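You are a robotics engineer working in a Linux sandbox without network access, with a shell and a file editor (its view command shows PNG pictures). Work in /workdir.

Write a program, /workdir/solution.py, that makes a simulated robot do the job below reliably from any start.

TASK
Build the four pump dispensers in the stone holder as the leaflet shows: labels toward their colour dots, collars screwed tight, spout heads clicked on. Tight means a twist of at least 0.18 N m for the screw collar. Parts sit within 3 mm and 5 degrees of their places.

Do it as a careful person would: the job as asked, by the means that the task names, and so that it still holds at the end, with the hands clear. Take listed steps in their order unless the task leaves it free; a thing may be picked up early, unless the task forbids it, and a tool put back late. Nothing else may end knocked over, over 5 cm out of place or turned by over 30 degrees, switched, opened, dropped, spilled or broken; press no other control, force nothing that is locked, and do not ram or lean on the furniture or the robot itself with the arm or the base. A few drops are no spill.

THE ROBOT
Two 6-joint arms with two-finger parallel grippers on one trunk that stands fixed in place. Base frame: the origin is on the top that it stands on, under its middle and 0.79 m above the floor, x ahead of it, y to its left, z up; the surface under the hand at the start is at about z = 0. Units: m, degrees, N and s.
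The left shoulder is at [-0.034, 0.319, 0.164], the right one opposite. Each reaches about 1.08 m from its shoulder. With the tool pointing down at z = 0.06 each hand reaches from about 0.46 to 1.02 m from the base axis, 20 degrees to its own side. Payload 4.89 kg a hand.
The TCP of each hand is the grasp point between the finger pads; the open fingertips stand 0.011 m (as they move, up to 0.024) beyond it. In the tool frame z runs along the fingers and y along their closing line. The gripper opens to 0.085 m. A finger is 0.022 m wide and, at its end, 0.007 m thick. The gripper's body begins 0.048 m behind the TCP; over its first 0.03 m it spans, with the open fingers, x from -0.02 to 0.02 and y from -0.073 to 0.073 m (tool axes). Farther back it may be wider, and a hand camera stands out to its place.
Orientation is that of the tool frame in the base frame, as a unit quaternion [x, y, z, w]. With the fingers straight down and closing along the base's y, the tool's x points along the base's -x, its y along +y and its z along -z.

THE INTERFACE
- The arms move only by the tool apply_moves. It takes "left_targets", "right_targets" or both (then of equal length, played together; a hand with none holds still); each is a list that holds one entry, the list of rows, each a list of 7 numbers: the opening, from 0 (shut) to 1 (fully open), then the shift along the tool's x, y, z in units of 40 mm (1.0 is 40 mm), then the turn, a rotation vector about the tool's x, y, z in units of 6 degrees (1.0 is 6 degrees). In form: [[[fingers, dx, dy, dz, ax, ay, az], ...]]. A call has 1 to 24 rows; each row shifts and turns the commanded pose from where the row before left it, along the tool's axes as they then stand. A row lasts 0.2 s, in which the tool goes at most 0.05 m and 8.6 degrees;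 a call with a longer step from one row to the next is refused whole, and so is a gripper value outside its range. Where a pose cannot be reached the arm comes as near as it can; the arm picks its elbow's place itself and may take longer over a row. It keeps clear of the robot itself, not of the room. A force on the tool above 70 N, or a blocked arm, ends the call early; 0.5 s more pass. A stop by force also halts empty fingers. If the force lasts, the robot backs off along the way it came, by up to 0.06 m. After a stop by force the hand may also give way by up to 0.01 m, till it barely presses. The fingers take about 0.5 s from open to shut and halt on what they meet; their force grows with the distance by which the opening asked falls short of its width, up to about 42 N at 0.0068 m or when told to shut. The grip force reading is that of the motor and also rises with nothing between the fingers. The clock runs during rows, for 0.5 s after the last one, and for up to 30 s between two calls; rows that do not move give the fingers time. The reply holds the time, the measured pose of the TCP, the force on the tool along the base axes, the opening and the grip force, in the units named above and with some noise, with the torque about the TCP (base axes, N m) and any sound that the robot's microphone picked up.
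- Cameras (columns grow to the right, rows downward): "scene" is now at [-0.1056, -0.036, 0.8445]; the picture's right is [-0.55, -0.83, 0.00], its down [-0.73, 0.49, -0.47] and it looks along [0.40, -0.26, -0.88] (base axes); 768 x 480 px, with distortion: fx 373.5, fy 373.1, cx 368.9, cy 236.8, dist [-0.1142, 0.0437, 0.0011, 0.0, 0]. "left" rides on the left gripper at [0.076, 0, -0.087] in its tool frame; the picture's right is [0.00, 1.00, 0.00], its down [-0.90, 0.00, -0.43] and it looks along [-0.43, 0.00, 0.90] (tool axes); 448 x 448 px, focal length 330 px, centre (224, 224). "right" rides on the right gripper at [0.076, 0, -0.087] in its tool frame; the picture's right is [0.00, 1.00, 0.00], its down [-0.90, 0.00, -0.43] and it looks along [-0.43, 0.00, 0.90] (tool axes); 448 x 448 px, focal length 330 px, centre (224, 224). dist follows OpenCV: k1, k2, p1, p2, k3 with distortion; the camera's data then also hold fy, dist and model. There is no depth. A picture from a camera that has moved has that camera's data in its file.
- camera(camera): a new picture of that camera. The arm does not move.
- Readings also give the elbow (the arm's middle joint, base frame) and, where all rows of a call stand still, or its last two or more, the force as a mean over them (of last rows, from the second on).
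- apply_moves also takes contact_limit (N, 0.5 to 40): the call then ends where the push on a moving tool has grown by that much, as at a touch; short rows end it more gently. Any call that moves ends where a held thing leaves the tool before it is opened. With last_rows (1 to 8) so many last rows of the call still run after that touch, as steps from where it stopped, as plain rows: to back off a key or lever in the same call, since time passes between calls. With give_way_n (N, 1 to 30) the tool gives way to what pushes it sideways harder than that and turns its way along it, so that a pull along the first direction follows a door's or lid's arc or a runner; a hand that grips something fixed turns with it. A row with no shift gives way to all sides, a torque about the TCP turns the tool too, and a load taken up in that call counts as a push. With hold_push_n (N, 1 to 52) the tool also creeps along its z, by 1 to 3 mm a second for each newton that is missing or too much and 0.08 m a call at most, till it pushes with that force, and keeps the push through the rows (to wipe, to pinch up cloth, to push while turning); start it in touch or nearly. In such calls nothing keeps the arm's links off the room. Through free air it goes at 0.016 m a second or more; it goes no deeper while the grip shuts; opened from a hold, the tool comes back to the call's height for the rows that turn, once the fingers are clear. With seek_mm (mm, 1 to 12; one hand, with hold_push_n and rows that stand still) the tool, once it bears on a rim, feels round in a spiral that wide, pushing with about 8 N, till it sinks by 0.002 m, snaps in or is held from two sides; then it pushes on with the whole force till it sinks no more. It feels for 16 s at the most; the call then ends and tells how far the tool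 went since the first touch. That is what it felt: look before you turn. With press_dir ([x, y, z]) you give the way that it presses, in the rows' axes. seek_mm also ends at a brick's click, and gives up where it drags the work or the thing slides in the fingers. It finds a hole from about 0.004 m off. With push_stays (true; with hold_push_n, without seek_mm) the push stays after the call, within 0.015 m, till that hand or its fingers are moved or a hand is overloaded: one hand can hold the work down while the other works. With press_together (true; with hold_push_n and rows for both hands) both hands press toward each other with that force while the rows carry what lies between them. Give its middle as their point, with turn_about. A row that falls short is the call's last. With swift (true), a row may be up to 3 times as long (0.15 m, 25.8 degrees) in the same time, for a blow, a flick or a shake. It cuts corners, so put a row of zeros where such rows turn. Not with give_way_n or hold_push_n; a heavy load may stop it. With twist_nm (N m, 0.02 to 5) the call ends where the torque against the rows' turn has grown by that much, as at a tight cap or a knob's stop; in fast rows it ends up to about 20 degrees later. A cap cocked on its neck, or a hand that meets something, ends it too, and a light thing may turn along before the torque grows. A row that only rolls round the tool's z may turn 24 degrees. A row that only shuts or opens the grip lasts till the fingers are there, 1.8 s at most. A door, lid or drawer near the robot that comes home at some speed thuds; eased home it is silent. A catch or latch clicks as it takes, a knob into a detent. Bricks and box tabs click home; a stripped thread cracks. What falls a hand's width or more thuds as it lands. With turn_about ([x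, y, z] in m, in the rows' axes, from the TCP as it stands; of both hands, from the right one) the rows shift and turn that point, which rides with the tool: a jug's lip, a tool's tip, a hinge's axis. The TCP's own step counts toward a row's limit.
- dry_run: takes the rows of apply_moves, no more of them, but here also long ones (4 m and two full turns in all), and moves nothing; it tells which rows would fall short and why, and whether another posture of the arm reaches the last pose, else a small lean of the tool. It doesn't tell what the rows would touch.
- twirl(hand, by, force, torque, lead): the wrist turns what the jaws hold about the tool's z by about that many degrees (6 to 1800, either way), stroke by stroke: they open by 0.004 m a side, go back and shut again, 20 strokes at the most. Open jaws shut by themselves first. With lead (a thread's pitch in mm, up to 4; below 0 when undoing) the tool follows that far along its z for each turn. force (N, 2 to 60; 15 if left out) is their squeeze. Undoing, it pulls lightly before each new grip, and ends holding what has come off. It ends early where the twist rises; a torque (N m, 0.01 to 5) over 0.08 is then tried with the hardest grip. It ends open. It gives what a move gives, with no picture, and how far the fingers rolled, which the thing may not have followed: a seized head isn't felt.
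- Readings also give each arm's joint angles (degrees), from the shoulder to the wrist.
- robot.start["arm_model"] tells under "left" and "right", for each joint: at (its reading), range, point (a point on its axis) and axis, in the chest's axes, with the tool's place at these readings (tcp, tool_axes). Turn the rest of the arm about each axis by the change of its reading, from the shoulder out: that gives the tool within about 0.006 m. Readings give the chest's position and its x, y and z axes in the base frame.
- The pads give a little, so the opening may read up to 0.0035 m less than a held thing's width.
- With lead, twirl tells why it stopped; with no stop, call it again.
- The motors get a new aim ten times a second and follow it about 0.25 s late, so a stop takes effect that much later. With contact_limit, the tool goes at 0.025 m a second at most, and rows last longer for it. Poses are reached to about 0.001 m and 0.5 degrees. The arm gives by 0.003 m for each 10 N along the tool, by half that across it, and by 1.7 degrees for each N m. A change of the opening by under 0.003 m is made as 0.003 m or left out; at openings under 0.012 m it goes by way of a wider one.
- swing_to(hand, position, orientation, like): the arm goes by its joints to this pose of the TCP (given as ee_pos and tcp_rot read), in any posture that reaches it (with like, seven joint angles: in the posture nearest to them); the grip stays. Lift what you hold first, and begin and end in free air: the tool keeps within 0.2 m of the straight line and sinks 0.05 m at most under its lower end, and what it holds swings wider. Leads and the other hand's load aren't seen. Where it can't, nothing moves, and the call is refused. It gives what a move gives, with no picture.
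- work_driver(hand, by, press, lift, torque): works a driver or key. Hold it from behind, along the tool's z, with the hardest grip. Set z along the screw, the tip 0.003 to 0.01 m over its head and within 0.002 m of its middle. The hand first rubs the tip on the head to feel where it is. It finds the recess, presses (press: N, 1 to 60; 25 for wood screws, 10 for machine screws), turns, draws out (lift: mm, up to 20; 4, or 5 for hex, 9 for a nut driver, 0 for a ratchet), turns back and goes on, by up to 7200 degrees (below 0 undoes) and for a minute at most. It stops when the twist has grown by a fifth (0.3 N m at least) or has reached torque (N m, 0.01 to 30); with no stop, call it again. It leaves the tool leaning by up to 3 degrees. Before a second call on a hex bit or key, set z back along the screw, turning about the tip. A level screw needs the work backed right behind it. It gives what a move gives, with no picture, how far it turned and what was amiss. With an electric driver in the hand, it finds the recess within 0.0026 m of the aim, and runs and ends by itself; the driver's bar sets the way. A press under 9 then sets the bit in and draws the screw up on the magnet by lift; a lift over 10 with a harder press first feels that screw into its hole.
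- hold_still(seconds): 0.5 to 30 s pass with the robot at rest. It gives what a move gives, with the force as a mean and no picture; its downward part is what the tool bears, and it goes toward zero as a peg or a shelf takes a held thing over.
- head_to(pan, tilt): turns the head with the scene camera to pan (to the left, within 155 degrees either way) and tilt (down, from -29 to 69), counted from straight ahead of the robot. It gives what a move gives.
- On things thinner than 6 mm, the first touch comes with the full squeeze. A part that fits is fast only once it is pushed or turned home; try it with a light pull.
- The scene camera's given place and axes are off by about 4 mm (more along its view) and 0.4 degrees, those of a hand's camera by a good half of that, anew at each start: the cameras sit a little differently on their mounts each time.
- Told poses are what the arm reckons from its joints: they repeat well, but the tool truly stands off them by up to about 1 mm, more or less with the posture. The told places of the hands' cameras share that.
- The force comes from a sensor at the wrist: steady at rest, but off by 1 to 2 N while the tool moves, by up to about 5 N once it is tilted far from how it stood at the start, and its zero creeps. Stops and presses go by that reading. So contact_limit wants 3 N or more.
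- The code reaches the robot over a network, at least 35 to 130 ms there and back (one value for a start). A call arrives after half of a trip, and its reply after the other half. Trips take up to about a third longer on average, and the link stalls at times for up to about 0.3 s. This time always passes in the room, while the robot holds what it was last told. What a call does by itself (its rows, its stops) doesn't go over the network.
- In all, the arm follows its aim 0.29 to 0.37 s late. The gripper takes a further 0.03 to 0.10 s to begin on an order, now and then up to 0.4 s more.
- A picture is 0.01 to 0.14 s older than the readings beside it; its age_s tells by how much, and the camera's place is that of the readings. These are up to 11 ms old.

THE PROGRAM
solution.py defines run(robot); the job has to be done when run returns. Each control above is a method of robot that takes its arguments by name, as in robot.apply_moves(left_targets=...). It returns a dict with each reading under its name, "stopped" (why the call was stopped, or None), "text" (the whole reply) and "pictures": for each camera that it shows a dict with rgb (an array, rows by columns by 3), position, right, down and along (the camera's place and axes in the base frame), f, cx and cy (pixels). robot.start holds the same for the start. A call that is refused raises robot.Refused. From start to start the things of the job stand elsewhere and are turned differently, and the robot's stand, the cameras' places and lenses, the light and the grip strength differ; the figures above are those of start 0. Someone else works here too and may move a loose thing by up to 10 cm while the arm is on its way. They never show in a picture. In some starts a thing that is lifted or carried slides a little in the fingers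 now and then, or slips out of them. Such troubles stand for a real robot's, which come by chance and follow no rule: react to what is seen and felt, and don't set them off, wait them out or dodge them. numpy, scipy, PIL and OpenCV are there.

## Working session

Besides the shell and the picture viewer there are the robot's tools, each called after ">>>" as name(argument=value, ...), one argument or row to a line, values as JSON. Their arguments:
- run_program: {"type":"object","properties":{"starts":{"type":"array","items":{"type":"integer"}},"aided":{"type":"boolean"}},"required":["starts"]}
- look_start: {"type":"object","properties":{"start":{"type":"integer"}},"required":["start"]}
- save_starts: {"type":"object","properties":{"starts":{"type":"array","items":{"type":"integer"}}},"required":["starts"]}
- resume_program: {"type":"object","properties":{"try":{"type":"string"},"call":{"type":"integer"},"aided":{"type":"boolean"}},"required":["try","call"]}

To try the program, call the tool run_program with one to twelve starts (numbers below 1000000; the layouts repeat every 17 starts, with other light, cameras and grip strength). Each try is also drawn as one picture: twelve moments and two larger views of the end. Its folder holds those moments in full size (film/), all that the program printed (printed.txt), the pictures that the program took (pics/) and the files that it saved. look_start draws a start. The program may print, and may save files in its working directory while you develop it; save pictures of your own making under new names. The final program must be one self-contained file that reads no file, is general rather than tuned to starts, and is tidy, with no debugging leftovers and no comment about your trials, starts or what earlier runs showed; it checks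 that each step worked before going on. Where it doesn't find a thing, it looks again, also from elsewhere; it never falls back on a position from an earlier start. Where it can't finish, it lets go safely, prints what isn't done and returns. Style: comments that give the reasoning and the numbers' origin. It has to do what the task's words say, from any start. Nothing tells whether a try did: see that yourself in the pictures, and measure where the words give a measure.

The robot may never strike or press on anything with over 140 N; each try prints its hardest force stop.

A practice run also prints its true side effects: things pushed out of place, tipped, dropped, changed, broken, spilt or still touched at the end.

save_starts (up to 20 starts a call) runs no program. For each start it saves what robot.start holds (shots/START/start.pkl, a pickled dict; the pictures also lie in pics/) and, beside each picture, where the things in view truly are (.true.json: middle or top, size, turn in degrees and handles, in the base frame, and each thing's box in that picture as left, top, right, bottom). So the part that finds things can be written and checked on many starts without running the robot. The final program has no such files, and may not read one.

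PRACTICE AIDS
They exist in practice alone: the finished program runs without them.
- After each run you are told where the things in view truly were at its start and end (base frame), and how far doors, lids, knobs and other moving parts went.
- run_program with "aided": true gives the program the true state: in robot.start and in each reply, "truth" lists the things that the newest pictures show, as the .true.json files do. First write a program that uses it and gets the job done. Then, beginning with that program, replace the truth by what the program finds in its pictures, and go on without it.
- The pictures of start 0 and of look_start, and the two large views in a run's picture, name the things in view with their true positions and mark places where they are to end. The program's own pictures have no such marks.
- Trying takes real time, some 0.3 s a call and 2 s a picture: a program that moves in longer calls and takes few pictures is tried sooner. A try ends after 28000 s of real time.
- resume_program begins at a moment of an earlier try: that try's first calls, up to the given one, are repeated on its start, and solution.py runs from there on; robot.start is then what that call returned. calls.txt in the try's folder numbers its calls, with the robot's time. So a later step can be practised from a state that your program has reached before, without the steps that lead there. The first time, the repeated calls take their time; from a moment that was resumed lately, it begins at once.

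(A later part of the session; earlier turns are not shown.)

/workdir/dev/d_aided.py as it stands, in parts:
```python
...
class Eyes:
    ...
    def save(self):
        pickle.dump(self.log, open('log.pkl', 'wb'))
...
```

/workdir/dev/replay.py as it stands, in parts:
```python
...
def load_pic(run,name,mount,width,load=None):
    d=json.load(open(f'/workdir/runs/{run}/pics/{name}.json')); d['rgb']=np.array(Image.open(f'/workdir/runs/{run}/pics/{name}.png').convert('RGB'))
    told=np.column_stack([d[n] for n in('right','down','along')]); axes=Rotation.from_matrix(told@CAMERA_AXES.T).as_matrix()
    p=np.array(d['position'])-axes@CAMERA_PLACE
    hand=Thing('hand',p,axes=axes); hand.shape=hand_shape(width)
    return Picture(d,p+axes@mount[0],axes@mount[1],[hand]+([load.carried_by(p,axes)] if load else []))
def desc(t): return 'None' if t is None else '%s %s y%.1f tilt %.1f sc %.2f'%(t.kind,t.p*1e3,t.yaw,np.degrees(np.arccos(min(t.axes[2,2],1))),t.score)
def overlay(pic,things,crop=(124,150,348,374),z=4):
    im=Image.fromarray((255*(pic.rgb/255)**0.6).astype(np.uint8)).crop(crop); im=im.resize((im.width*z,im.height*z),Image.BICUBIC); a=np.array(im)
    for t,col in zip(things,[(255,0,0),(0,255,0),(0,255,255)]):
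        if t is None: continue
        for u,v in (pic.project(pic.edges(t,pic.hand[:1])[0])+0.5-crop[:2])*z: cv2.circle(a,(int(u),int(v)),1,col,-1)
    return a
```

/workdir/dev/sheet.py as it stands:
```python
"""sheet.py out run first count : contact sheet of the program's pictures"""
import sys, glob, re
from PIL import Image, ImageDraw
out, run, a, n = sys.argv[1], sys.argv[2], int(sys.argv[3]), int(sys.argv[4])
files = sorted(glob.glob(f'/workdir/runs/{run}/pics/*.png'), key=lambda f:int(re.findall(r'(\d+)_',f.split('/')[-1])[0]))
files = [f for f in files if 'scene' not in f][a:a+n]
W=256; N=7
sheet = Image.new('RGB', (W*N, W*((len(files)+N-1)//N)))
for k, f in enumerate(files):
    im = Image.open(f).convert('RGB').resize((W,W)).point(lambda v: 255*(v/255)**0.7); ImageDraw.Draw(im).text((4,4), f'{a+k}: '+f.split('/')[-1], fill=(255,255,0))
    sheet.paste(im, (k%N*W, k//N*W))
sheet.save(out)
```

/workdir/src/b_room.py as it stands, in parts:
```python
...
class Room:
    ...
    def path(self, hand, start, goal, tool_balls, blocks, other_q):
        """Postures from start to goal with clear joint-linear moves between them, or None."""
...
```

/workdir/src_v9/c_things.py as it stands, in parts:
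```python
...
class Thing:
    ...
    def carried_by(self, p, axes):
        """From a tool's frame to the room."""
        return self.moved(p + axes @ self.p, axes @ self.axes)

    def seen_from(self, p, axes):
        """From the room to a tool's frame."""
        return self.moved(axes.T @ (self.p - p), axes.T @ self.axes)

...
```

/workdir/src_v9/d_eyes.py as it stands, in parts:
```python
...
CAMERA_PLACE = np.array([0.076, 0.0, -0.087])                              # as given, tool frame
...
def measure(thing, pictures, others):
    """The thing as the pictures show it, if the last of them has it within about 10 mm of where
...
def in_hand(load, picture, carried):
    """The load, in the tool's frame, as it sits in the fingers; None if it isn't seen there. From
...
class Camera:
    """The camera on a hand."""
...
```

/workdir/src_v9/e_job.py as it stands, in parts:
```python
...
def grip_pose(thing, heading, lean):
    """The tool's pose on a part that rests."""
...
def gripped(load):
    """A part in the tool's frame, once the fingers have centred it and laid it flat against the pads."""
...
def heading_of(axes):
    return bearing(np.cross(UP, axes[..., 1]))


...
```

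>>> run_program(
  starts=[124,125,126,127,128,129,133,140],
)

```text
start 124: the program ran to its end; ended at 1100 s after 397 calls; force stops 0; side effects: none; picture: runs/043_start124/film.png
truly, at the start (base frame, m): stone holder middle [0.285, -0.174, 0.016], turned -8.0 degrees; square bottle middle [0.42, 0.079, 0.053], turned -90.0 degrees; square bottle middle [0.343, 0.157, 0.053], turned -90.0 degrees; square bottle middle [0.42, 0.157, 0.053], turned -90.0 degrees; square bottle middle [0.333, 0.082, 0.053], turned -38.0 degrees; dip tube pump middle [0.338, -0.393, 0.06], turned -90.0 degrees; dip tube pump middle [0.404, -0.393, 0.06], turned -90.0 degrees; spout head middle [0.289, 0.218, 0.01], turned 118.0 degrees; spout head middle [0.191, 0.064, 0.016], turned 23.0 degrees; screw collar middle [0.377, -0.484, 0.009], turned 158.0 degrees; spout head middle [0.288, 0.148, 0.016], turned 39.0 degrees; screw collar middle [0.404, -0.335, 0.015], turned -90.0 degrees; spout head middle [0.228, -0.021, 0.01], turned -35.0 degrees; bottle cap middle [0.561, -0.024, 0.15], turned -87.0 degrees; flip lid middle [0.535, 0.102, 0.179], turned to -0.0 degrees (shut 0.0, open 150.0); bottle cap middle [0.559, -0.143, 0.185], turned -88.0 degrees
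truly, at the end (base frame, m): stone holder middle [0.285, -0.174, 0.016], turned -8.0 degrees; square bottle middle [0.184, -0.16, 0.057], turned -8.0 degrees; square bottle middle [0.251, -0.169, 0.057], turned -11.0 degrees; square bottle middle [0.319, -0.178, 0.057], turned -10.0 degrees; square bottle middle [0.387, -0.188, 0.057], turned -9.0 degrees; dip tube pump middle [0.183, -0.16, 0.084], turned -56.0 degrees; dip tube pump middle [0.252, -0.17, 0.084], turned 18.0 degrees; screw collar middle [0.184, -0.16, 0.099], turned 76.0 degrees; spout head middle [0.182, -0.17, 0.133], turned -8.0 degrees; screw collar middle [0.251, -0.169, 0.099], turned 151.0 degrees; spout head middle [0.317, -0.189, 0.133], turned -7.0 degrees; screw collar middle [0.387, -0.188, 0.099], turned -162.0 degrees; spout head middle [0.25, -0.18, 0.133], turned -8.0 degrees; screw collar middle [0.319, -0.178, 0.099], turned -8.0 degrees; spout head middle [0.385, -0.199, 0.133], turned -8.0 degrees; flip lid middle [0.535, 0.102, 0.179], turned to -0.0 degrees (shut 0.0, open 150.0)
truly, parts that move: flip lid turns from 0 (shut) to 150 (open) degrees: -0 at the start, -0 to -0 on the way, -0 at the end
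All four dispensers are built.

start 125: the program ran to its end; ended at 1201 s after 414 calls; force stops 0; side effects: none; picture: runs/043_start125/film.png
truly, at the start (base frame, m): stone holder middle [0.274, -0.235, 0.016], turned -92.0 degrees; square bottle middle [0.425, -0.031, 0.053], turned -136.0 degrees; square bottle middle [0.343, 0.057, 0.053], turned -90.0 degrees; square bottle middle [0.42, 0.057, 0.053], turned -90.0 degrees; square bottle middle [0.343, -0.021, 0.053], turned -90.0 degrees; dip tube pump middle [0.404, -0.493, 0.06], turned -90.0 degrees; spout head middle [0.282, 0.105, 0.01], turned 21.0 degrees; spout head middle [0.182, -0.146, 0.01], turned -86.0 degrees; screw collar middle [0.411, -0.567, 0.009], turned -79.0 degrees; spout head middle [0.167, 0.109, 0.01], turned 21.0 degrees; screw collar middle [0.403, -0.448, 0.015], turned -130.0 degrees; spout head middle [0.185, -0.055, 0.016], turned -37.0 degrees; flip lid middle [0.535, 0.002, 0.179], turned to -0.0 degrees (shut 0.0, open 150.0); bottle cap middle [0.561, -0.124, 0.15], turned -87.0 degrees; lotion bottle middle [0.535, 0.002, 0.087], turned -90.0 degrees; bottle cap middle [0.559, -0.243, 0.185], turned -88.0 degrees
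truly, at the end (base frame, m): stone holder middle [0.274, -0.235, 0.016], turned -92.0 degrees; square bottle middle [0.278, -0.133, 0.057], turned -95.0 degrees; square bottle middle [0.275, -0.202, 0.057], turned -91.0 degrees; square bottle middle [0.273, -0.27, 0.057], turned -93.0 degrees; square bottle middle [0.27, -0.337, 0.057], turned -91.0 degrees; dip tube pump middle [0.27, -0.338, 0.084], turned -49.0 degrees; dip tube pump middle [0.274, -0.27, 0.084], turned -18.0 degrees; dip tube pump middle [0.274, -0.202, 0.084], turned -40.0 degrees; screw collar middle [0.27, -0.337, 0.099], turned 99.0 degrees; spout head middle [0.265, -0.202, 0.133], turned -92.0 degrees; screw collar middle [0.273, -0.27, 0.099], turned -59.0 degrees; spout head middle [0.26, -0.337, 0.133], turned -92.0 degrees; screw collar middle [0.278, -0.133, 0.099], turned -5.0 degrees; spout head middle [0.267, -0.132, 0.133], turned -92.0 degrees; screw collar middle [0.275, -0.202, 0.099], turned -33.0 degrees; spout head middle [0.264, -0.269, 0.133], turned -92.0 degrees
truly, parts that move: flip lid turns from 0 (shut) to 150 (open) degrees: -0 at the start, -0 to -0 on the way, -0 at the end
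Trouble: a collar is not where it was.
All four dispensers are built.

start 126: the program ran to its end; ended at 1323 s after 446 calls; force stops 0; side effects: none; picture: runs/043_start126/film.png
truly, at the start (base frame, m): stone holder middle [0.299, -0.296, 0.016], turned 178.0 degrees; square bottle middle [0.417, -0.022, 0.053], turned -91.0 degrees; square bottle middle [0.341, 0.057, 0.053], turned -91.0 degrees; square bottle middle [0.418, 0.056, 0.053], turned -91.0 degrees; square bottle middle [0.34, -0.021, 0.053], turned -91.0 degrees; dip tube pump middle [0.404, -0.493, 0.06], turned -90.0 degrees; spout head middle [0.264, 0.077, 0.016], turned -25.0 degrees; spout head middle [0.206, -0.136, 0.01], turned -47.0 degrees; spout head middle [0.197, 0.047, 0.016], turned 163.0 degrees; screw collar middle [0.344, -0.419, 0.015], turned 50.0 degrees; spout head middle [0.264, -0.029, 0.016], turned -28.0 degrees; flip lid middle [0.535, 0.002, 0.179], turned to -0.0 degrees (shut 0.0, open 150.0); bottle cap middle [0.561, -0.124, 0.15], turned -87.0 degrees; lotion bottle middle [0.535, 0.002, 0.087], turned -90.0 degrees; bottle cap middle [0.559, -0.243, 0.185], turned -88.0 degrees; powder bottle middle [0.561, -0.124, 0.074], turned -87.0 degrees
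truly, at the end (base frame, m): stone holder middle [0.299, -0.296, 0.016], turned 178.0 degrees; square bottle middle [0.401, -0.3, 0.057], turned 178.0 degrees; square bottle middle [0.334, -0.298, 0.057], turned 179.0 degrees; square bottle middle [0.266, -0.295, 0.057], turned 178.0 degrees; square bottle middle [0.197, -0.293, 0.057], turned 179.0 degrees; dip tube pump middle [0.197, -0.292, 0.084], turned -138.0 degrees; dip tube pump middle [0.266, -0.295, 0.084], turned -175.0 degrees; screw collar middle [0.197, -0.293, 0.099], turned -25.0 degrees; spout head middle [0.333, -0.288, 0.133], turned 177.0 degrees; screw collar middle [0.266, -0.295, 0.099], turned 145.0 degrees; spout head middle [0.266, -0.285, 0.133], turned 178.0 degrees; screw collar middle [0.401, -0.3, 0.099], turned 157.0 degrees; spout head middle [0.402, -0.291, 0.133], turned 178.0 degrees; screw collar middle [0.334, -0.298, 0.099], turned -65.0 degrees; spout head middle [0.197, -0.282, 0.132], turned 178.0 degrees; spray bottle middle [0.6, 0.5, 0.135], turned -75.0 degrees
truly, parts that move: flip lid turns from 0 (shut) to 150 (open) degrees: -0 at the start, -0 to -0 on the way, -0 at the end
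All four dispensers are built.

start 127: the program ran to its end; ended at 1139 s after 397 calls; force stops 0; side effects: none; picture: runs/043_start127/film.png
truly, at the start (base frame, m): stone holder middle [0.333, -0.136, 0.016], turned -62.0 degrees; square bottle middle [0.416, 0.093, 0.053], turned -88.0 degrees; square bottle middle [0.337, 0.168, 0.053], turned -88.0 degrees; square bottle middle [0.414, 0.171, 0.053], turned -88.0 degrees; square bottle middle [0.339, 0.09, 0.053], turned -88.0 degrees; dip tube pump middle [0.207, -0.395, 0.06], turned -88.0 degrees; dip tube pump middle [0.273, -0.393, 0.06], turned -88.0 degrees; dip tube pump middle [0.339, -0.391, 0.06], turned -88.0 degrees; dip tube pump middle [0.405, -0.389, 0.06], turned -88.0 degrees; screw collar middle [0.185, -0.348, 0.015], turned -30.0 degrees; spout head middle [0.266, 0.14, 0.016], turned 95.0 degrees; screw collar middle [0.296, -0.349, 0.015], turned 102.0 degrees; spout head middle [0.188, 0.037, 0.01], turned -167.0 degrees; screw collar middle [0.338, -0.484, 0.009], turned -95.0 degrees; spout head middle [0.178, 0.138, 0.016], turned -20.0 degrees; screw collar middle [0.392, -0.482, 0.009], turned -140.0 degrees
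truly, at the end (base frame, m): stone holder middle [0.333, -0.136, 0.016], turned -62.0 degrees; square bottle middle [0.286, -0.046, 0.057], turned -61.0 degrees; square bottle middle [0.318, -0.106, 0.057], turned -63.0 degrees; square bottle middle [0.348, -0.166, 0.057], turned -62.0 degrees; square bottle middle [0.38, -0.227, 0.057], turned -62.0 degrees; dip tube pump middle [0.379, -0.226, 0.084], turned -81.0 degrees; dip tube pump middle [0.348, -0.166, 0.084], turned 8.0 degrees; screw collar middle [0.38, -0.227, 0.099], turned -173.0 degrees; spout head middle [0.339, -0.171, 0.133], turned -62.0 degrees; screw collar middle [0.348, -0.166, 0.099], turned 128.0 degrees; spout head middle [0.277, -0.051, 0.133], turned -63.0 degrees; screw collar middle [0.318, -0.106, 0.099], turned -39.0 degrees; spout head middle [0.371, -0.231, 0.133], turned -62.0 degrees; screw collar middle [0.286, -0.046, 0.099], turned -80.0 degrees; spout head middle [0.308, -0.11, 0.133], turned -63.0 degrees; flip lid middle [0.535, 0.102, 0.179], turned to -0.0 degrees (shut 0.0, open 150.0)
truly, parts that move: flip lid turns from 0 (shut) to 150 (open) degrees: -0 at the start, -0 to -0 on the way, -0 at the end
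All four dispensers are built.

start 128: the program ran to its end; ended at 1457 s after 508 calls; force stops 0; side effects: none; picture: runs/043_start128/film.png
truly, at the start (base frame, m): stone holder middle [0.317, -0.255, 0.016], turned -8.0 degrees; square bottle middle [0.441, -0.025, 0.053], turned -90.0 degrees; square bottle middle [0.364, 0.053, 0.053], turned -90.0 degrees; square bottle middle [0.441, 0.053, 0.053], turned -90.0 degrees; square bottle middle [0.364, -0.025, 0.053], turned -90.0 degrees; dip tube pump middle [0.404, -0.493, 0.06], turned -90.0 degrees; screw collar middle [0.206, -0.435, 0.015], turned -90.0 degrees; spout head middle [0.287, 0.024, 0.016], turned -152.0 degrees; spout head middle [0.274, -0.052, 0.016], turned 58.0 degrees; screw collar middle [0.4, -0.547, 0.009], turned -72.0 degrees; spout head middle [0.229, 0.025, 0.016], turned 8.0 degrees; screw collar middle [0.404, -0.435, 0.015], turned -90.0 degrees; spout head middle [0.201, -0.121, 0.01], turned -40.0 degrees; bottle cap middle [0.561, -0.124, 0.15], turned -87.0 degrees; flip lid middle [0.535, 0.002, 0.179], turned to -0.0 degrees (shut 0.0, open 150.0); bottle cap middle [0.559, -0.243, 0.185], turned -88.0 degrees
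truly, at the end (base frame, m): stone holder middle [0.317, -0.255, 0.016], turned -8.0 degrees; square bottle middle [0.216, -0.24, 0.057], turned -9.0 degrees; square bottle middle [0.284, -0.25, 0.057], turned -10.0 degrees; square bottle middle [0.351, -0.26, 0.057], turned -10.0 degrees; square bottle middle [0.418, -0.27, 0.057], turned -6.0 degrees; dip tube pump middle [0.216, -0.24, 0.084], turned -31.0 degrees; dip tube pump middle [0.283, -0.25, 0.084], turned -19.0 degrees; screw collar middle [0.216, -0.24, 0.099], turned 149.0 degrees; spout head middle [0.282, -0.26, 0.133], turned -8.0 degrees; screw collar middle [0.284, -0.25, 0.099], turned -77.0 degrees; spout head middle [0.215, -0.25, 0.132], turned -8.0 degrees; screw collar middle [0.351, -0.26, 0.099], turned -1.0 degrees; spout head middle [0.417, -0.28, 0.133], turned -8.0 degrees; screw collar middle [0.418, -0.27, 0.099], turned -39.0 degrees; spout head middle [0.349, -0.27, 0.133], turned -8.0 degrees; spray bottle middle [0.6, 0.5, 0.135], turned -75.0 degrees
truly, parts that move: flip lid turns from 0 (shut) to 150 (open) degrees: -0 at the start, -0 to -0 on the way, -0 at the end
Trouble: a head slipped out of the fingers.
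Trouble: a head has been turned.
All four dispensers are built.

start 129: the program ran to its end; ended at 1169 s after 416 calls; force stops 0; side effects: none; picture: runs/043_start129/film.png
truly, at the start (base frame, m): stone holder middle [0.254, -0.209, 0.016], turned 179.0 degrees; square bottle middle [0.42, 0.079, 0.053], turned -90.0 degrees; square bottle middle [0.24, 0.145, 0.053], turned -178.0 degrees; square bottle middle [0.379, 0.165, 0.053], turned -50.0 degrees; square bottle middle [0.343, 0.079, 0.053], turned -90.0 degrees; dip tube pump middle [0.338, -0.393, 0.06], turned -90.0 degrees; dip tube pump middle [0.404, -0.393, 0.06], turned -90.0 degrees; spout head middle [0.265, 0.222, 0.01], turned 153.0 degrees; spout head middle [0.188, -0.005, 0.01], turned -171.0 degrees; screw collar middle [0.316, -0.483, 0.009], turned -27.0 degrees; spout head middle [0.183, 0.209, 0.01], turned 79.0 degrees; screw collar middle [0.404, -0.335, 0.015], turned -90.0 degrees; spout head middle [0.219, -0.059, 0.01], turned -103.0 degrees; bottle cap middle [0.561, -0.024, 0.15], turned -87.0 degrees; flip lid middle [0.535, 0.102, 0.179], turned to -0.0 degrees (shut 0.0, open 150.0); bottle cap middle [0.559, -0.143, 0.185], turned -88.0 degrees
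truly, at the end (base frame, m): stone holder middle [0.254, -0.209, 0.016], turned 179.0 degrees; square bottle middle [0.357, -0.212, 0.057], turned 178.0 degrees; square bottle middle [0.289, -0.211, 0.057], turned 180.0 degrees; square bottle middle [0.221, -0.209, 0.057], turned 177.0 degrees; square bottle middle [0.152, -0.206, 0.057], turned 179.0 degrees; dip tube pump middle [0.152, -0.206, 0.084], turned -56.0 degrees; dip tube pump middle [0.221, -0.208, 0.084], turned 5.0 degrees; dip tube pump middle [0.29, -0.21, 0.084], turned -50.0 degrees; screw collar middle [0.221, -0.209, 0.099], turned 143.0 degrees; spout head middle [0.221, -0.198, 0.133], turned 179.0 degrees; screw collar middle [0.289, -0.211, 0.099], turned -91.0 degrees; spout head middle [0.29, -0.2, 0.133], turned 179.0 degrees; screw collar middle [0.152, -0.206, 0.099], turned 178.0 degrees; spout head middle [0.153, -0.196, 0.133], turned 179.0 degrees; screw collar middle [0.357, -0.212, 0.099], turned -20.0 degrees; spout head middle [0.358, -0.202, 0.133], turned 178.0 degrees
truly, parts that move: flip lid turns from 0 (shut) to 150 (open) degrees: -0 at the start, -0 to -0 on the way, -0 at the end
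Trouble: a head is not where it was.
All four dispensers are built.

start 133: the program ran to its end; ended at 1171 s after 393 calls; force stops 0; side effects: none; picture: runs/043_start133/film.png
truly, at the start (base frame, m): stone holder middle [0.248, -0.248, 0.016], turned 14.0 degrees; square bottle middle [0.422, -0.074, 0.053], turned -90.0 degrees; square bottle middle [0.345, 0.004, 0.053], turned -90.0 degrees; square bottle middle [0.422, 0.004, 0.053], turned -90.0 degrees; square bottle middle [0.345, -0.074, 0.053], turned -90.0 degrees; dip tube pump middle [0.277, -0.548, 0.06], turned -87.0 degrees; dip tube pump middle [0.343, -0.545, 0.06], turned -87.0 degrees; dip tube pump middle [0.409, -0.541, 0.06], turned -87.0 degrees; spout head middle [0.271, 0.02, 0.016], turned -22.0 degrees; screw collar middle [0.272, -0.505, 0.015], turned -8.0 degrees; spout head middle [0.265, -0.074, 0.016], turned -90.0 degrees; screw collar middle [0.375, -0.475, 0.015], turned -15.0 degrees; spout head middle [0.19, 0.076, 0.01], turned 146.0 degrees; screw collar middle [0.424, -0.475, 0.015], turned 176.0 degrees; spout head middle [0.208, -0.055, 0.016], turned -70.0 degrees; flip lid middle [0.535, -0.048, 0.179], turned to -0.0 degrees (shut 0.0, open 150.0)
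truly, at the end (base frame, m): stone holder middle [0.248, -0.248, 0.016], turned 14.0 degrees; square bottle middle [0.149, -0.273, 0.057], turned 13.0 degrees; square bottle middle [0.215, -0.257, 0.057], turned 13.0 degrees; square bottle middle [0.281, -0.241, 0.057], turned 13.0 degrees; square bottle middle [0.347, -0.224, 0.057], turned 14.0 degrees; dip tube pump middle [0.215, -0.256, 0.084], turned -163.0 degrees; dip tube pump middle [0.149, -0.272, 0.084], turned 156.0 degrees; screw collar middle [0.347, -0.224, 0.099], turned 155.0 degrees; spout head middle [0.349, -0.235, 0.133], turned 14.0 degrees; screw collar middle [0.281, -0.241, 0.099], turned -157.0 degrees; spout head middle [0.217, -0.266, 0.133], turned 14.0 degrees; screw collar middle [0.149, -0.273, 0.099], turned 167.0 degrees; spout head middle [0.283, -0.25, 0.133], turned 13.0 degrees; screw collar middle [0.215, -0.257, 0.099], turned -53.0 degrees; spout head middle [0.151, -0.282, 0.133], turned 14.0 degrees; spray bottle middle [0.6, 0.45, 0.135], turned -75.0 degrees
truly, parts that move: flip lid turns from 0 (shut) to 150 (open) degrees: -0 at the start, -0 to -0 on the way, -0 at the end
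All four dispensers are built.

start 140: the program ran to its end; ended at 1338 s after 460 calls; force stops 0; side effects: none; picture: runs/043_start140/film.png
truly, at the start (base frame, m): stone holder middle [0.327, -0.336, 0.016], turned 110.0 degrees; square bottle middle [0.42, -0.121, 0.053], turned -90.0 degrees; square bottle middle [0.343, -0.043, 0.053], turned -90.0 degrees; square bottle middle [0.42, -0.043, 0.053], turned -90.0 degrees; square bottle middle [0.324, -0.127, 0.053], turned 54.0 degrees; dip tube pump middle [0.206, -0.593, 0.06], turned -90.0 degrees; screw collar middle [0.225, -0.654, 0.009], turned -74.0 degrees; spout head middle [0.167, 0.014, 0.01], turned -26.0 degrees; spout head middle [0.258, -0.096, 0.016], turned -109.0 degrees; spout head middle [0.318, 0.013, 0.01], turned 85.0 degrees; screw collar middle [0.343, -0.66, 0.009], turned 167.0 degrees; spout head middle [0.201, -0.121, 0.016], turned -90.0 degrees; flip lid middle [0.535, -0.098, 0.179], turned to -0.0 degrees (shut 0.0, open 150.0); lotion bottle middle [0.535, -0.098, 0.087], turned -90.0 degrees; bottle cap middle [0.561, -0.224, 0.15], turned -87.0 degrees; wipes lid middle [0.139, -0.871, 0.055], turned to 163.2 degrees (shut 0.0, open 172.0)
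truly, at the end (base frame, m): stone holder middle [0.327, -0.336, 0.016], turned 110.0 degrees; square bottle middle [0.363, -0.431, 0.057], turned 110.0 degrees; square bottle middle [0.339, -0.368, 0.057], turned 111.0 degrees; square bottle middle [0.316, -0.304, 0.057], turned 111.0 degrees; square bottle middle [0.292, -0.24, 0.057], turned 108.0 degrees; screw collar middle [0.339, -0.368, 0.099], turned -26.0 degrees; spout head middle [0.348, -0.363, 0.133], turned 110.0 degrees; screw collar middle [0.316, -0.304, 0.099], turned -137.0 degrees; spout head middle [0.301, -0.237, 0.133], turned 110.0 degrees; screw collar middle [0.292, -0.24, 0.099], turned -21.0 degrees; spout head middle [0.372, -0.428, 0.133], turned 110.0 degrees; screw collar middle [0.363, -0.431, 0.099], turned 173.0 degrees; spout head middle [0.326, -0.3, 0.133], turned 111.0 degrees; spray bottle trigger middle [0.591, 0.435, 0.225], turned to -0.0 degrees (shut 0.0, open 20.0); spray bottle middle [0.6, 0.4, 0.135], turned -75.0 degrees; face cloth middle [0.341, 0.309, 0.003], its own corners [[0.178, 0.459, 0.004], [0.191, 0.157, 0.004], [0.495, 0.165, 0.003], [0.481, 0.466, 0.006]], 100% lying open
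truly, parts that move: flip lid turns from 0 (shut) to 150 (open) degrees: -0 at the start, -0 to -0 on the way, -0 at the end; wipes lid turns from 0 (shut) to 172 (open) degrees: 163.2 at the start, 163.2 to 163.2 on the way, 163.2 at the end; spray bottle trigger turns from 0 (shut) to 20 (open) degrees: -0 at the start, -0 to -0 on the way, -0 at the end
Trouble: a collar is not where it was.
Once more: a head does not go in.
Once more: a head does not go in.
All four dispensers are built.
```

```bash
cd /workdir && python3 dev/endpics.py tmp/end.png 043_start124 043_start125 043_start126 043_start127 043_start128 043_start129 043_start133 043_start140; cat dev/endpics.py; ls runs/043_start140/pics | wc -l; python3 dev/sheet.py tmp/s.png 043_start140 80 28
```

```text
"""endpics.py out run... : for each run the hand pictures that see the holder's front best, late in the run"""
import sys, glob, json, re, numpy as np
from PIL import Image, ImageDraw
out, runs = sys.argv[1], sys.argv[2:]
W=448; N=4
sheet = Image.new('RGB', (W*N, W*len(runs)))
for r, run in enumerate(runs):
    files = sorted(glob.glob(f'/workdir/runs/{run}/pics/*.png'), key=lambda f:int(re.findall(r'(\d+)_',f.split('/')[-1])[0]))
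    files = [f for f in files if 'scene' not in f]
    for k, f in enumerate([files[i] for i in (-1,-3,-9,-15)]):
        im = Image.open(f).convert('RGB'); ImageDraw.Draw(im).text((4,4), run+' '+f.split('/')[-1], fill=(255,255,0))
        sheet.paste(im, (k*W, r*W))
sheet.save(out)
232
```

View /workdir/tmp/end.png

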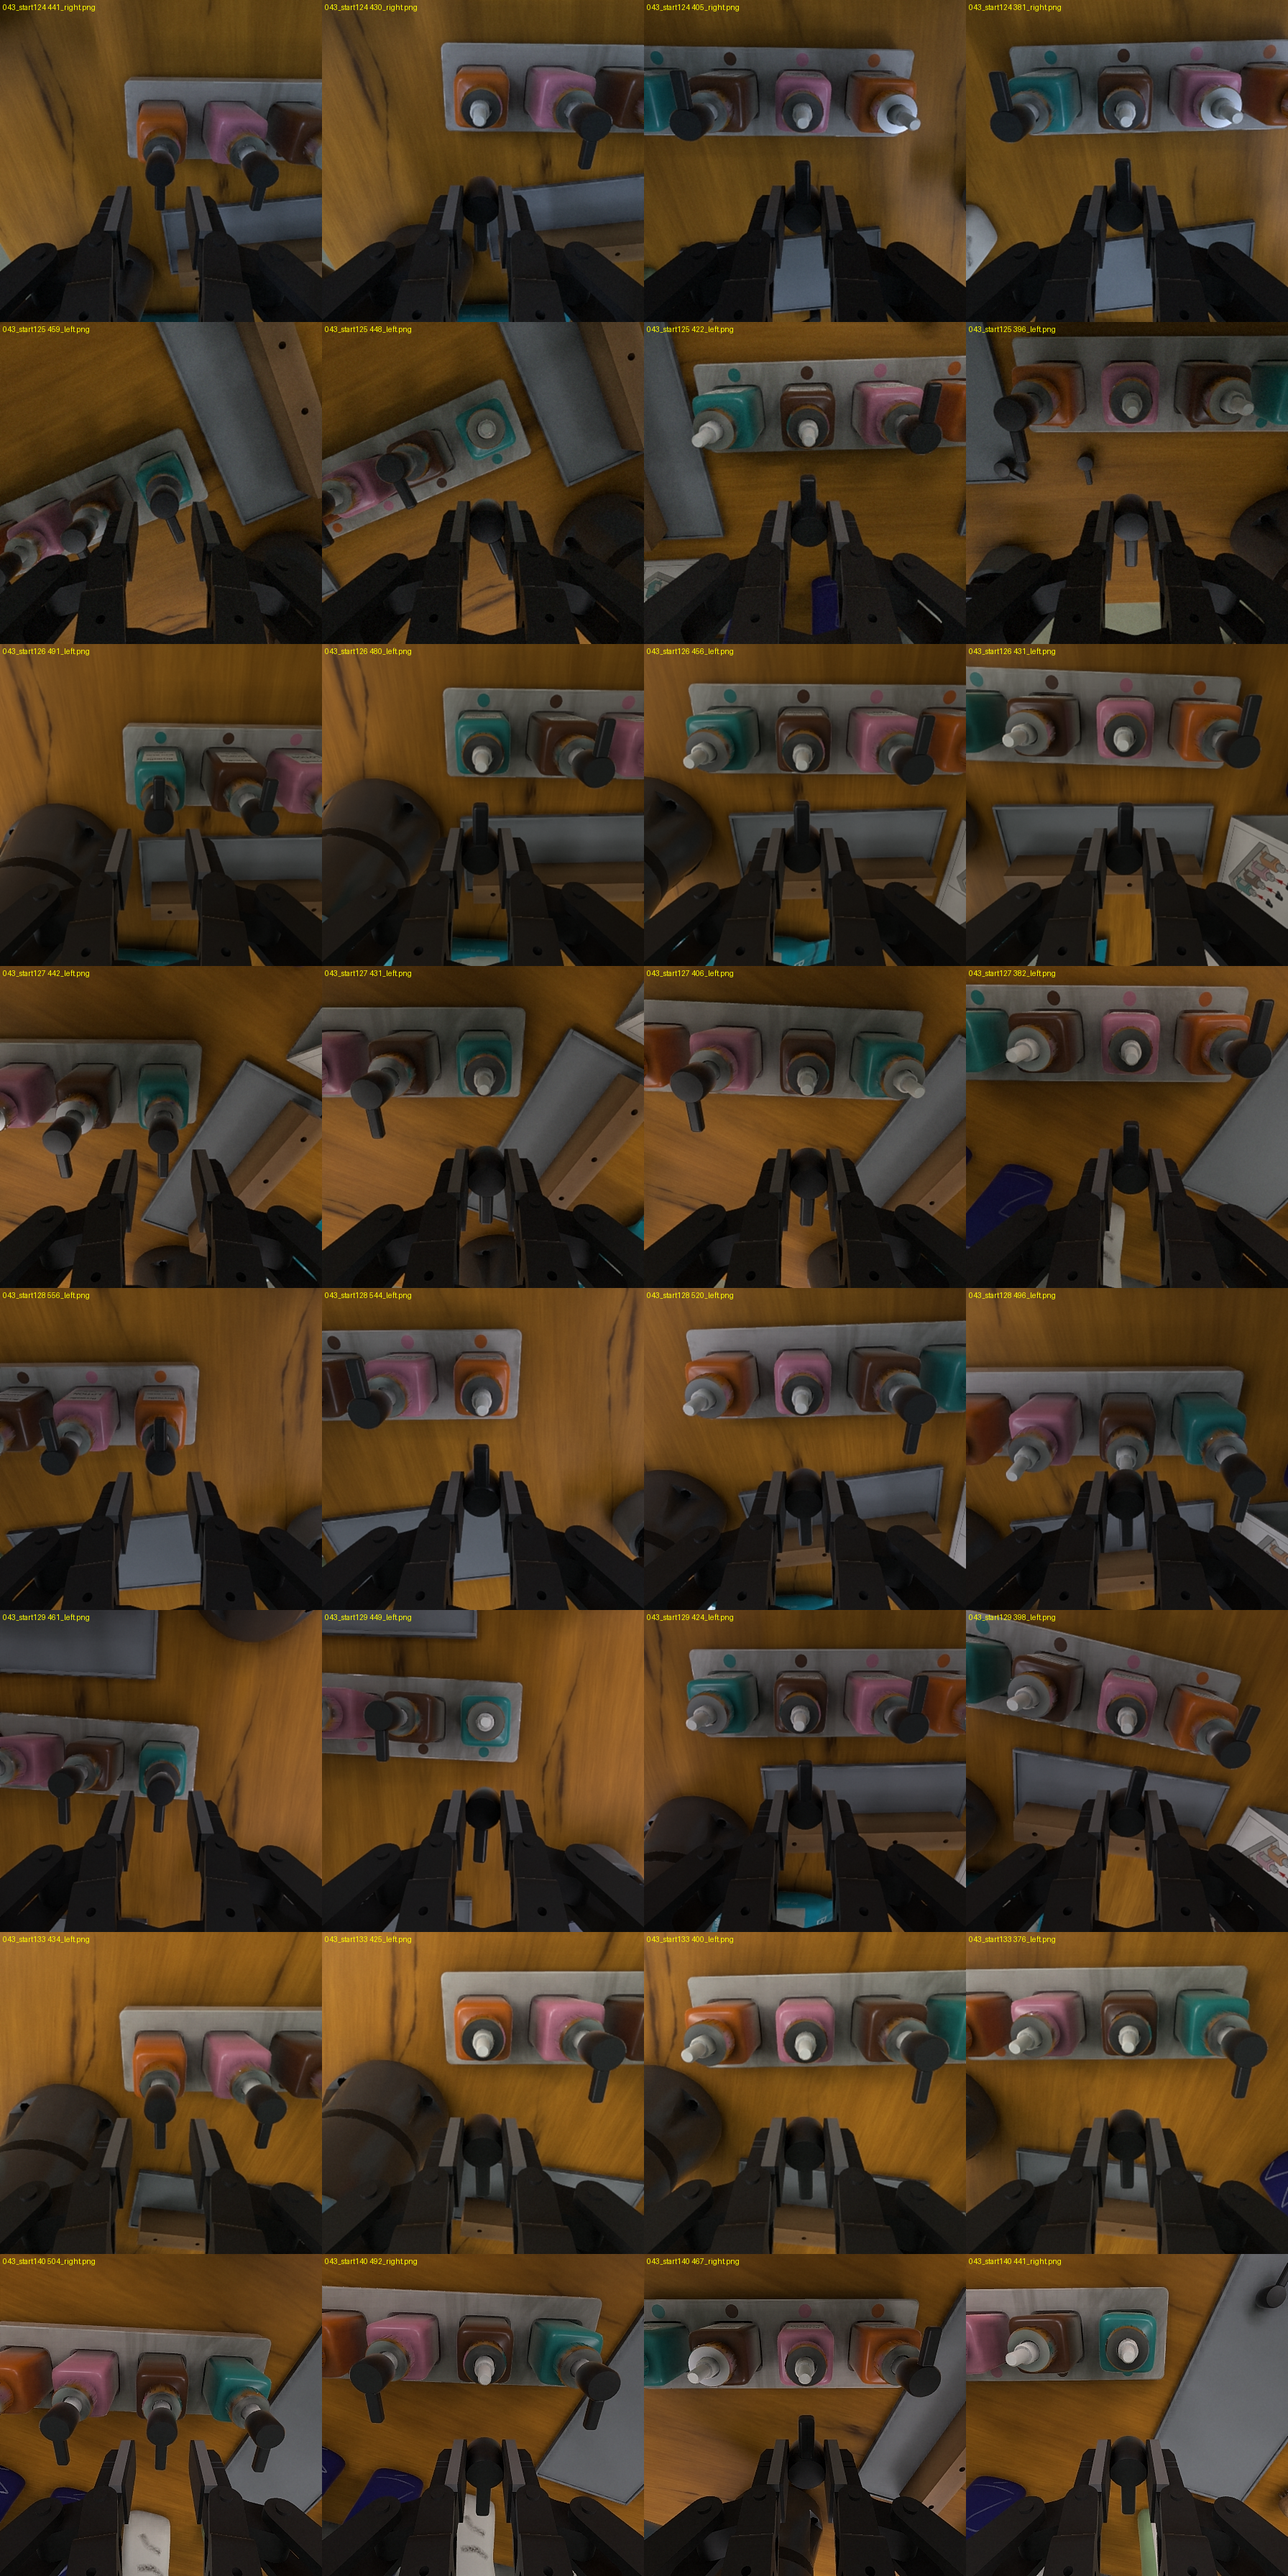

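View /workdir/tmp/s.png

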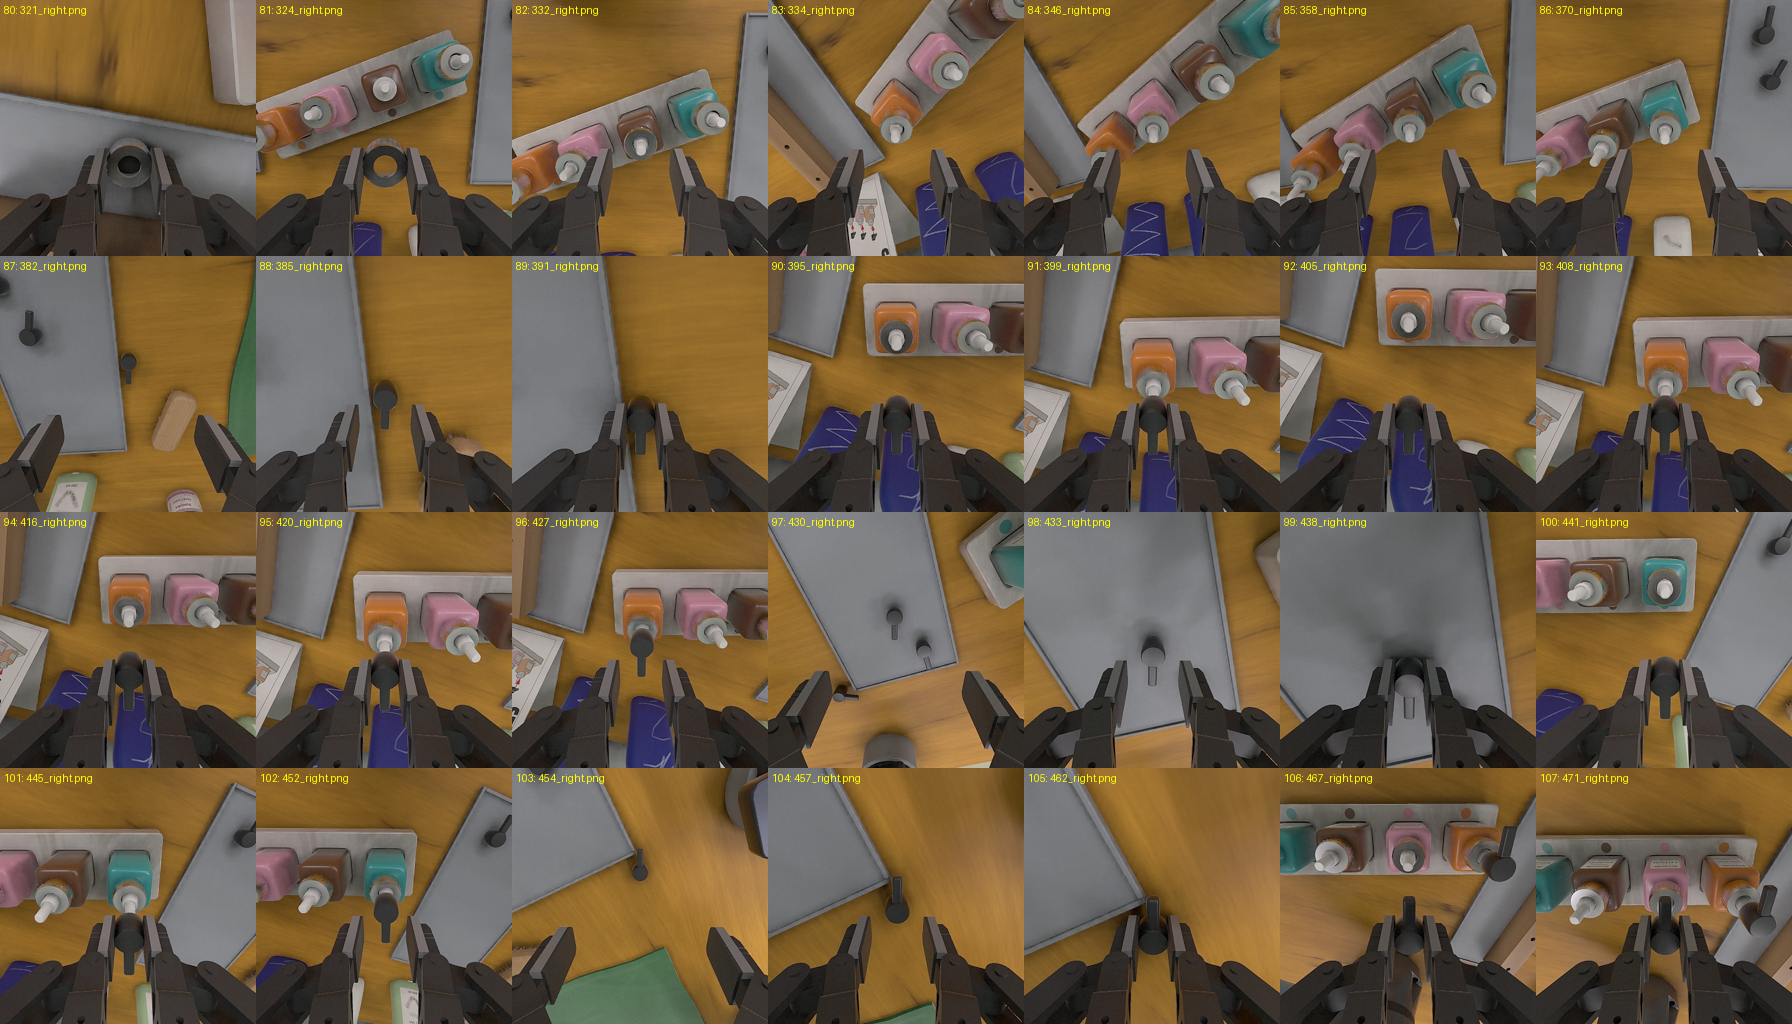

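```bash
cd /workdir && cat dev/replay.py; cat dev/headtest.py | head -50; cat runs/043_start140/pics/391_right.json; sed -n 380,428p runs/043_start140/calls.txt | tr '\n' ';'; ls runs/043_start140
```

```text
import sys,json,pickle,numpy as np
sys.path.insert(0,'/workdir')
from solution import *
from PIL import Image
np.set_printoptions(precision=1,suppress=True,linewidth=200)
def load_pic(run,name,mount,width,load=None):
    d=json.load(open(f'/workdir/runs/{run}/pics/{name}.json')); d['rgb']=np.array(Image.open(f'/workdir/runs/{run}/pics/{name}.png').convert('RGB'))
    told=np.column_stack([d[n] for n in('right','down','along')]); axes=Rotation.from_matrix(told@CAMERA_AXES.T).as_matrix()
    p=np.array(d['position'])-axes@CAMERA_PLACE
    hand=Thing('hand',p,axes=axes); hand.shape=hand_shape(width)
    return Picture(d,p+axes@mount[0],axes@mount[1],[hand]+([load.carried_by(p,axes)] if load else []))
def desc(t): return 'None' if t is None else '%s %s y%.1f tilt %.1f sc %.2f'%(t.kind,t.p*1e3,t.yaw,np.degrees(np.arccos(min(t.axes[2,2],1))),t.score)
def overlay(pic,things,crop=(124,150,348,374),z=4):
    im=Image.fromarray((255*(pic.rgb/255)**0.6).astype(np.uint8)).crop(crop); im=im.resize((im.width*z,im.height*z),Image.BICUBIC); a=np.array(im)
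    for t,col in zip(things,[(255,0,0),(0,255,0),(0,255,255)]):
        if t is None: continue
        for u,v in (pic.project(pic.edges(t,pic.hand[:1])[0])+0.5-crop[:2])*z: cv2.circle(a,(int(u),int(v)),1,col,-1)
    return a
import sys,pickle,numpy as np,time
sys.path.insert(0,'/workdir')
from solution import *
np.set_printoptions(precision=1,suppress=True,linewidth=200)
def thing(s):
    t=Thing(s['kind'],s['p'],axes=s['axes']); t.pocket=s['pocket']; t.fallen=s.get('fallen',False)
    t.shape=SHAPES[s['kind']] if s['kind'] in('head','collar','bottle','holder') else s['shape']; return t
def picture(d):
    told=np.column_stack([d[n] for n in('right','down','along')]); axes=Rotation.from_matrix(told@CAMERA_AXES.T).as_matrix()
    hand=Thing('hand',d['tcp'],axes=axes); hand.shape=hand_shape(d['width'])
    load=[thing(d['load']).carried_by(d['tcp'],axes)] if d['load'] else []
    return Picture(d,d['tcp']+axes@d['mount'][0],axes@d['mount'][1],[hand]+load)
def spun(t,a): return t.moved(t.p,t.axes@turn('z',a))
if __name__=='__main__':
    D=[d for d in pickle.load(open('/workdir/tmp/heads.pkl','rb')) if d['case'] in sys.argv[1].split(',')]
    offs=[float(a) for a in sys.argv[2].split(',')]; rng=np.random.default_rng(1)
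    for off in offs:
        res=[]; G=[]; t0=time.time()
        for k,d in enumerate(D):
            pic=picture(d); a=off*rng.choice([-1,1])
            if d['case']=='held':
                tool=pic.hand[0]; load=thing(d['load']); w=load.carried_by(tool.p,tool.axes)
                load=spun(load,wrap(d['true']['yaw']-w.yaw)*(abs(wrap(d['true']['yaw']-w.yaw))>8 and off>0)+a)
                r=in_hand(load,pic,d['tag']!='close_on'); r=r and r.carried_by(tool.p,tool.axes)
            else:
                things=[thing(s) for s in d['things']]; t=things.pop(d['index'])
                r=measure(spun(t,a),[pic],things)
            pass
            if r is None: res.append((np.nan,np.nan,np.nan)); print('   none',d['run'],d['n'],d['tag']); continue
            e=wrap(r.yaw-d['true']['yaw']); dp=np.linalg.norm((r.at(0,-0.01,0.01)-d['true']['centre'])[:2])*1e3
            res.append((e,dp,r.score))
            if abs(e)>3.5: print('   off',d['run'],d['n'],d['tag'],'err %.1f dp %.1f sc %.2f'%res[-1])
        res=np.array(res); ok=np.isfinite(res[:,0])
        print('OFFSET',off,'n',len(res),'none',(~ok).sum(),'yaw rms %.2f'%np.sqrt(np.mean(np.minimum(res[ok,0]**2,25))),'>3.5:',(abs(res[ok,0])>3.5).sum(),'dp',np.percentile(res[ok,1],[50,90,99]),'%.2fs'%((time.time()-t0)/len(D)),flush=True)
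{"position": [0.2325, 0.0185, 0.1214], "right": [0.0738, 0.9973, -0.0034], "down": [0.8999, -0.0651, 0.4311], "along": [0.4297, -0.0348, -0.9023], "f": 329.8, "cx": 224.0, "cy": 224.0, "age_s": 0.024}380 1182.9 s apply_moves;381 1184.3 s apply_moves;382 1184.5 s camera;383 1192.1 s apply_moves;384 1192.3 s camera;385 1197.5 s apply_moves;386 1198.8 s apply_moves;387 1198.9 s camera;388 1201.4 s apply_moves;389 1202.6 s apply_moves;390 1204.6 s apply_moves;391 1205.8 s apply_moves;392 1206.0 s camera;393 1208.9 s apply_moves;394 1214.7 s apply_moves;395 1214.8 s camera;396 1217.0 s apply_moves;397 1218.8 s apply_moves;398 1220.1 s apply_moves;399 1220.3 s camera;400 1222.0 s apply_moves;401 1223.2 s apply_moves;402 1224.7 s apply_moves;403 1226.5 s apply_moves;404 1228.5 s apply_moves;405 1230.0 s apply_moves;406 1230.1 s camera;407 1235.1 s apply_moves;408 1235.2 s camera;409 1240.6 s apply_moves;410 1241.9 s apply_moves;411 1242.0 s camera;412 1244.3 s apply_moves;413 1245.5 s apply_moves;414 1247.7 s apply_moves;415 1248.9 s apply_moves;416 1249.1 s camera;417 1251.8 s apply_moves;418 1258.3 s apply_moves;419 1260.5 s apply_moves;420 1260.7 s camera;421 1262.8 s apply_moves;422 1264.6 s apply_moves;423 1265.8 s apply_moves;424 1266.0 s camera;425 1267.9 s apply_moves;426 1269.1 s apply_moves;427 1270.6 s apply_moves;428 1272.3 s apply_moves;calls.txt
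film
film.png
pics
printed.txt
solution.py
```

```bash
cd /workdir && sed -n 334,386p runs/043_start140/calls.txt | tr '\n' ';'; echo; cat > tmp/r140.py <<'E'
import sys; sys.path.insert(0,'/workdir/dev')
from replay import *
run='043_start140'
d=json.load(open(f'/workdir/runs/{run}/pics/382_right.json')); d['rgb']=np.array(Image.open(f'/workdir/runs/{run}/pics/382_right.png').convert('RGB'))
class A: pass
arm=A(); arm.robot=A(); arm.hand='right'; arm.width=0.0853; arm.robot.start={'pictures':{'right':d}}
c=Camera(arm); print(c.score,(c.place-CAMERA_PLACE)*1e3); mount=(c.place,c.axes)
p1=load_pic(run,'382_right',mount,0.085); p2=load_pic(run,'385_right',mount,0.036)
h=Thing('head',[0.308,0.0135,0],85)
h=measure(h,[p1],[]); print(desc(h)); h=measure(h,[p1,p2],[]); print(desc(h))
p3=load_pic(run,'391_right',mount,0.02); tool=p3.hand[0]; print('tool',tool.p*1e3, grip_pose(h,heading_of(tool.axes),0.0)[0]*1e3)
load=gripped(h.seen_from(tool.p,tool.axes)); ims=[]
for name,carried in (('391',False),('395',True),('399',True),('405',True),('408',True),('416',True),('420',True)):
    pic=load_pic(run,name+'_right',mount,0.02,load); tool=pic.hand[0]
    seen=in_hand(load,pic,carried)
    print(name,'tool',tool.p*1e3,'load',load.p*1e3,'->',seen and (seen.p*1e3,desc(seen.carried_by(tool.p,tool.axes))))
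    ims.append(overlay(pic,[load.carried_by(tool.p,tool.axes),seen and seen.carried_by(tool.p,tool.axes)],crop=(174,220,274,370),z=4))
    load=seen or load
Image.fromarray(np.vstack([np.hstack(ims[:4]),np.hstack(ims[4:]+[0*ims[0]])])).save('/workdir/tmp/o.png')
E
OMP_NUM_THREADS=1 python3 tmp/r140.py
```

```text
334 1096.6 s apply_moves;335 1097.8 s apply_moves;336 1099.2 s apply_moves;337 1104.1 s apply_moves;338 1104.2 s camera;339 1109.9 s apply_moves;340 1111.1 s apply_moves;341 1111.2 s camera;342 1113.7 s apply_moves;343 1114.9 s apply_moves;344 1116.9 s apply_moves;345 1118.1 s apply_moves;346 1119.3 s apply_moves;347 1119.5 s camera;348 1122.3 s apply_moves;349 1126.5 s apply_moves;350 1126.6 s camera;351 1128.7 s apply_moves;352 1130.7 s apply_moves;353 1132.0 s apply_moves;354 1132.1 s camera;355 1133.8 s apply_moves;356 1135.0 s apply_moves;357 1136.1 s apply_moves;358 1137.3 s apply_moves;359 1139.7 s apply_moves;360 1139.9 s camera;361 1142.0 s apply_moves;362 1144.0 s apply_moves;363 1144.1 s camera;364 1145.9 s apply_moves;365 1147.1 s apply_moves;366 1148.3 s apply_moves;367 1149.6 s apply_moves;368 1167.0 s apply_moves;369 1168.2 s apply_moves;370 1170.3 s apply_moves;371 1170.5 s camera;372 1172.4 s apply_moves;373 1174.2 s apply_moves;374 1175.4 s apply_moves;375 1175.6 s camera;376 1177.4 s apply_moves;377 1178.7 s apply_moves;378 1180.0 s apply_moves;379 1181.7 s apply_moves;380 1182.9 s apply_moves;381 1184.3 s apply_moves;382 1184.5 s camera;383 1192.1 s apply_moves;384 1192.3 s camera;385 1197.5 s apply_moves;386 1198.8 s apply_moves;
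0.9466637253137948 [ 0.9 -0.9  0.6]
head [307.9  13.6   0. ] y85.0 tilt 0.0 sc 0.83
head [308.1  13.5   0. ] y85.4 tilt 0.0 sc 0.84
tool [308.3  12.6  34.5] [308.1  13.5  27. ]
391 tool [308.3  12.6  34.5] load [ 0.3  0.  34.4] -> (array([-0.5,  0.1, 34.6]), 'head [308.9  12.5  -0.1] y85.8 tilt 0.5 sc 0.68')
395 tool [ 398.4 -418.7  189.8] load [-0.5  0.1 34.6] -> (array([ 0.5,  0.3, 35.2]), 'head [ 398.8 -418.   154.6] y110.0 tilt 2.3 sc 0.70')
399 tool [ 363.5 -432.4  171.4] load [ 0.5  0.3 35.2] -> (array([ 0.1,  0.4, 34.4]), 'head [ 364.1 -431.7  137. ] y109.1 tilt 1.8 sc 0.73')
405 tool [ 410.5 -413.2  190.8] load [ 0.1  0.4 34.4] -> (array([ 0.7,  0.5, 34.8]), 'head [ 410.9 -412.7  155.9] y110.3 tilt 2.0 sc 0.72')
408 tool [ 363.5 -431.9  171.6] load [ 0.7  0.5 34.8] -> (array([ 0.5,  0.4, 34.2]), 'head [ 364.  -431.7  137.4] y109.1 tilt 1.2 sc 0.80')
416 tool [ 382.1 -423.9  191.9] load [ 0.5  0.4 34.2] -> (array([ 1.1,  0.4, 33.8]), 'head [ 381.8 -424.1  158.1] y109.3 tilt 1.8 sc 0.73')
420 tool [ 363.  -431.1  172.8] load [ 1.1  0.4 33.8] -> (array([ 1. ,  0.4, 33.7]), 'head [ 363.4 -431.   139.1] y110.3 tilt 1.0 sc 0.82')
```

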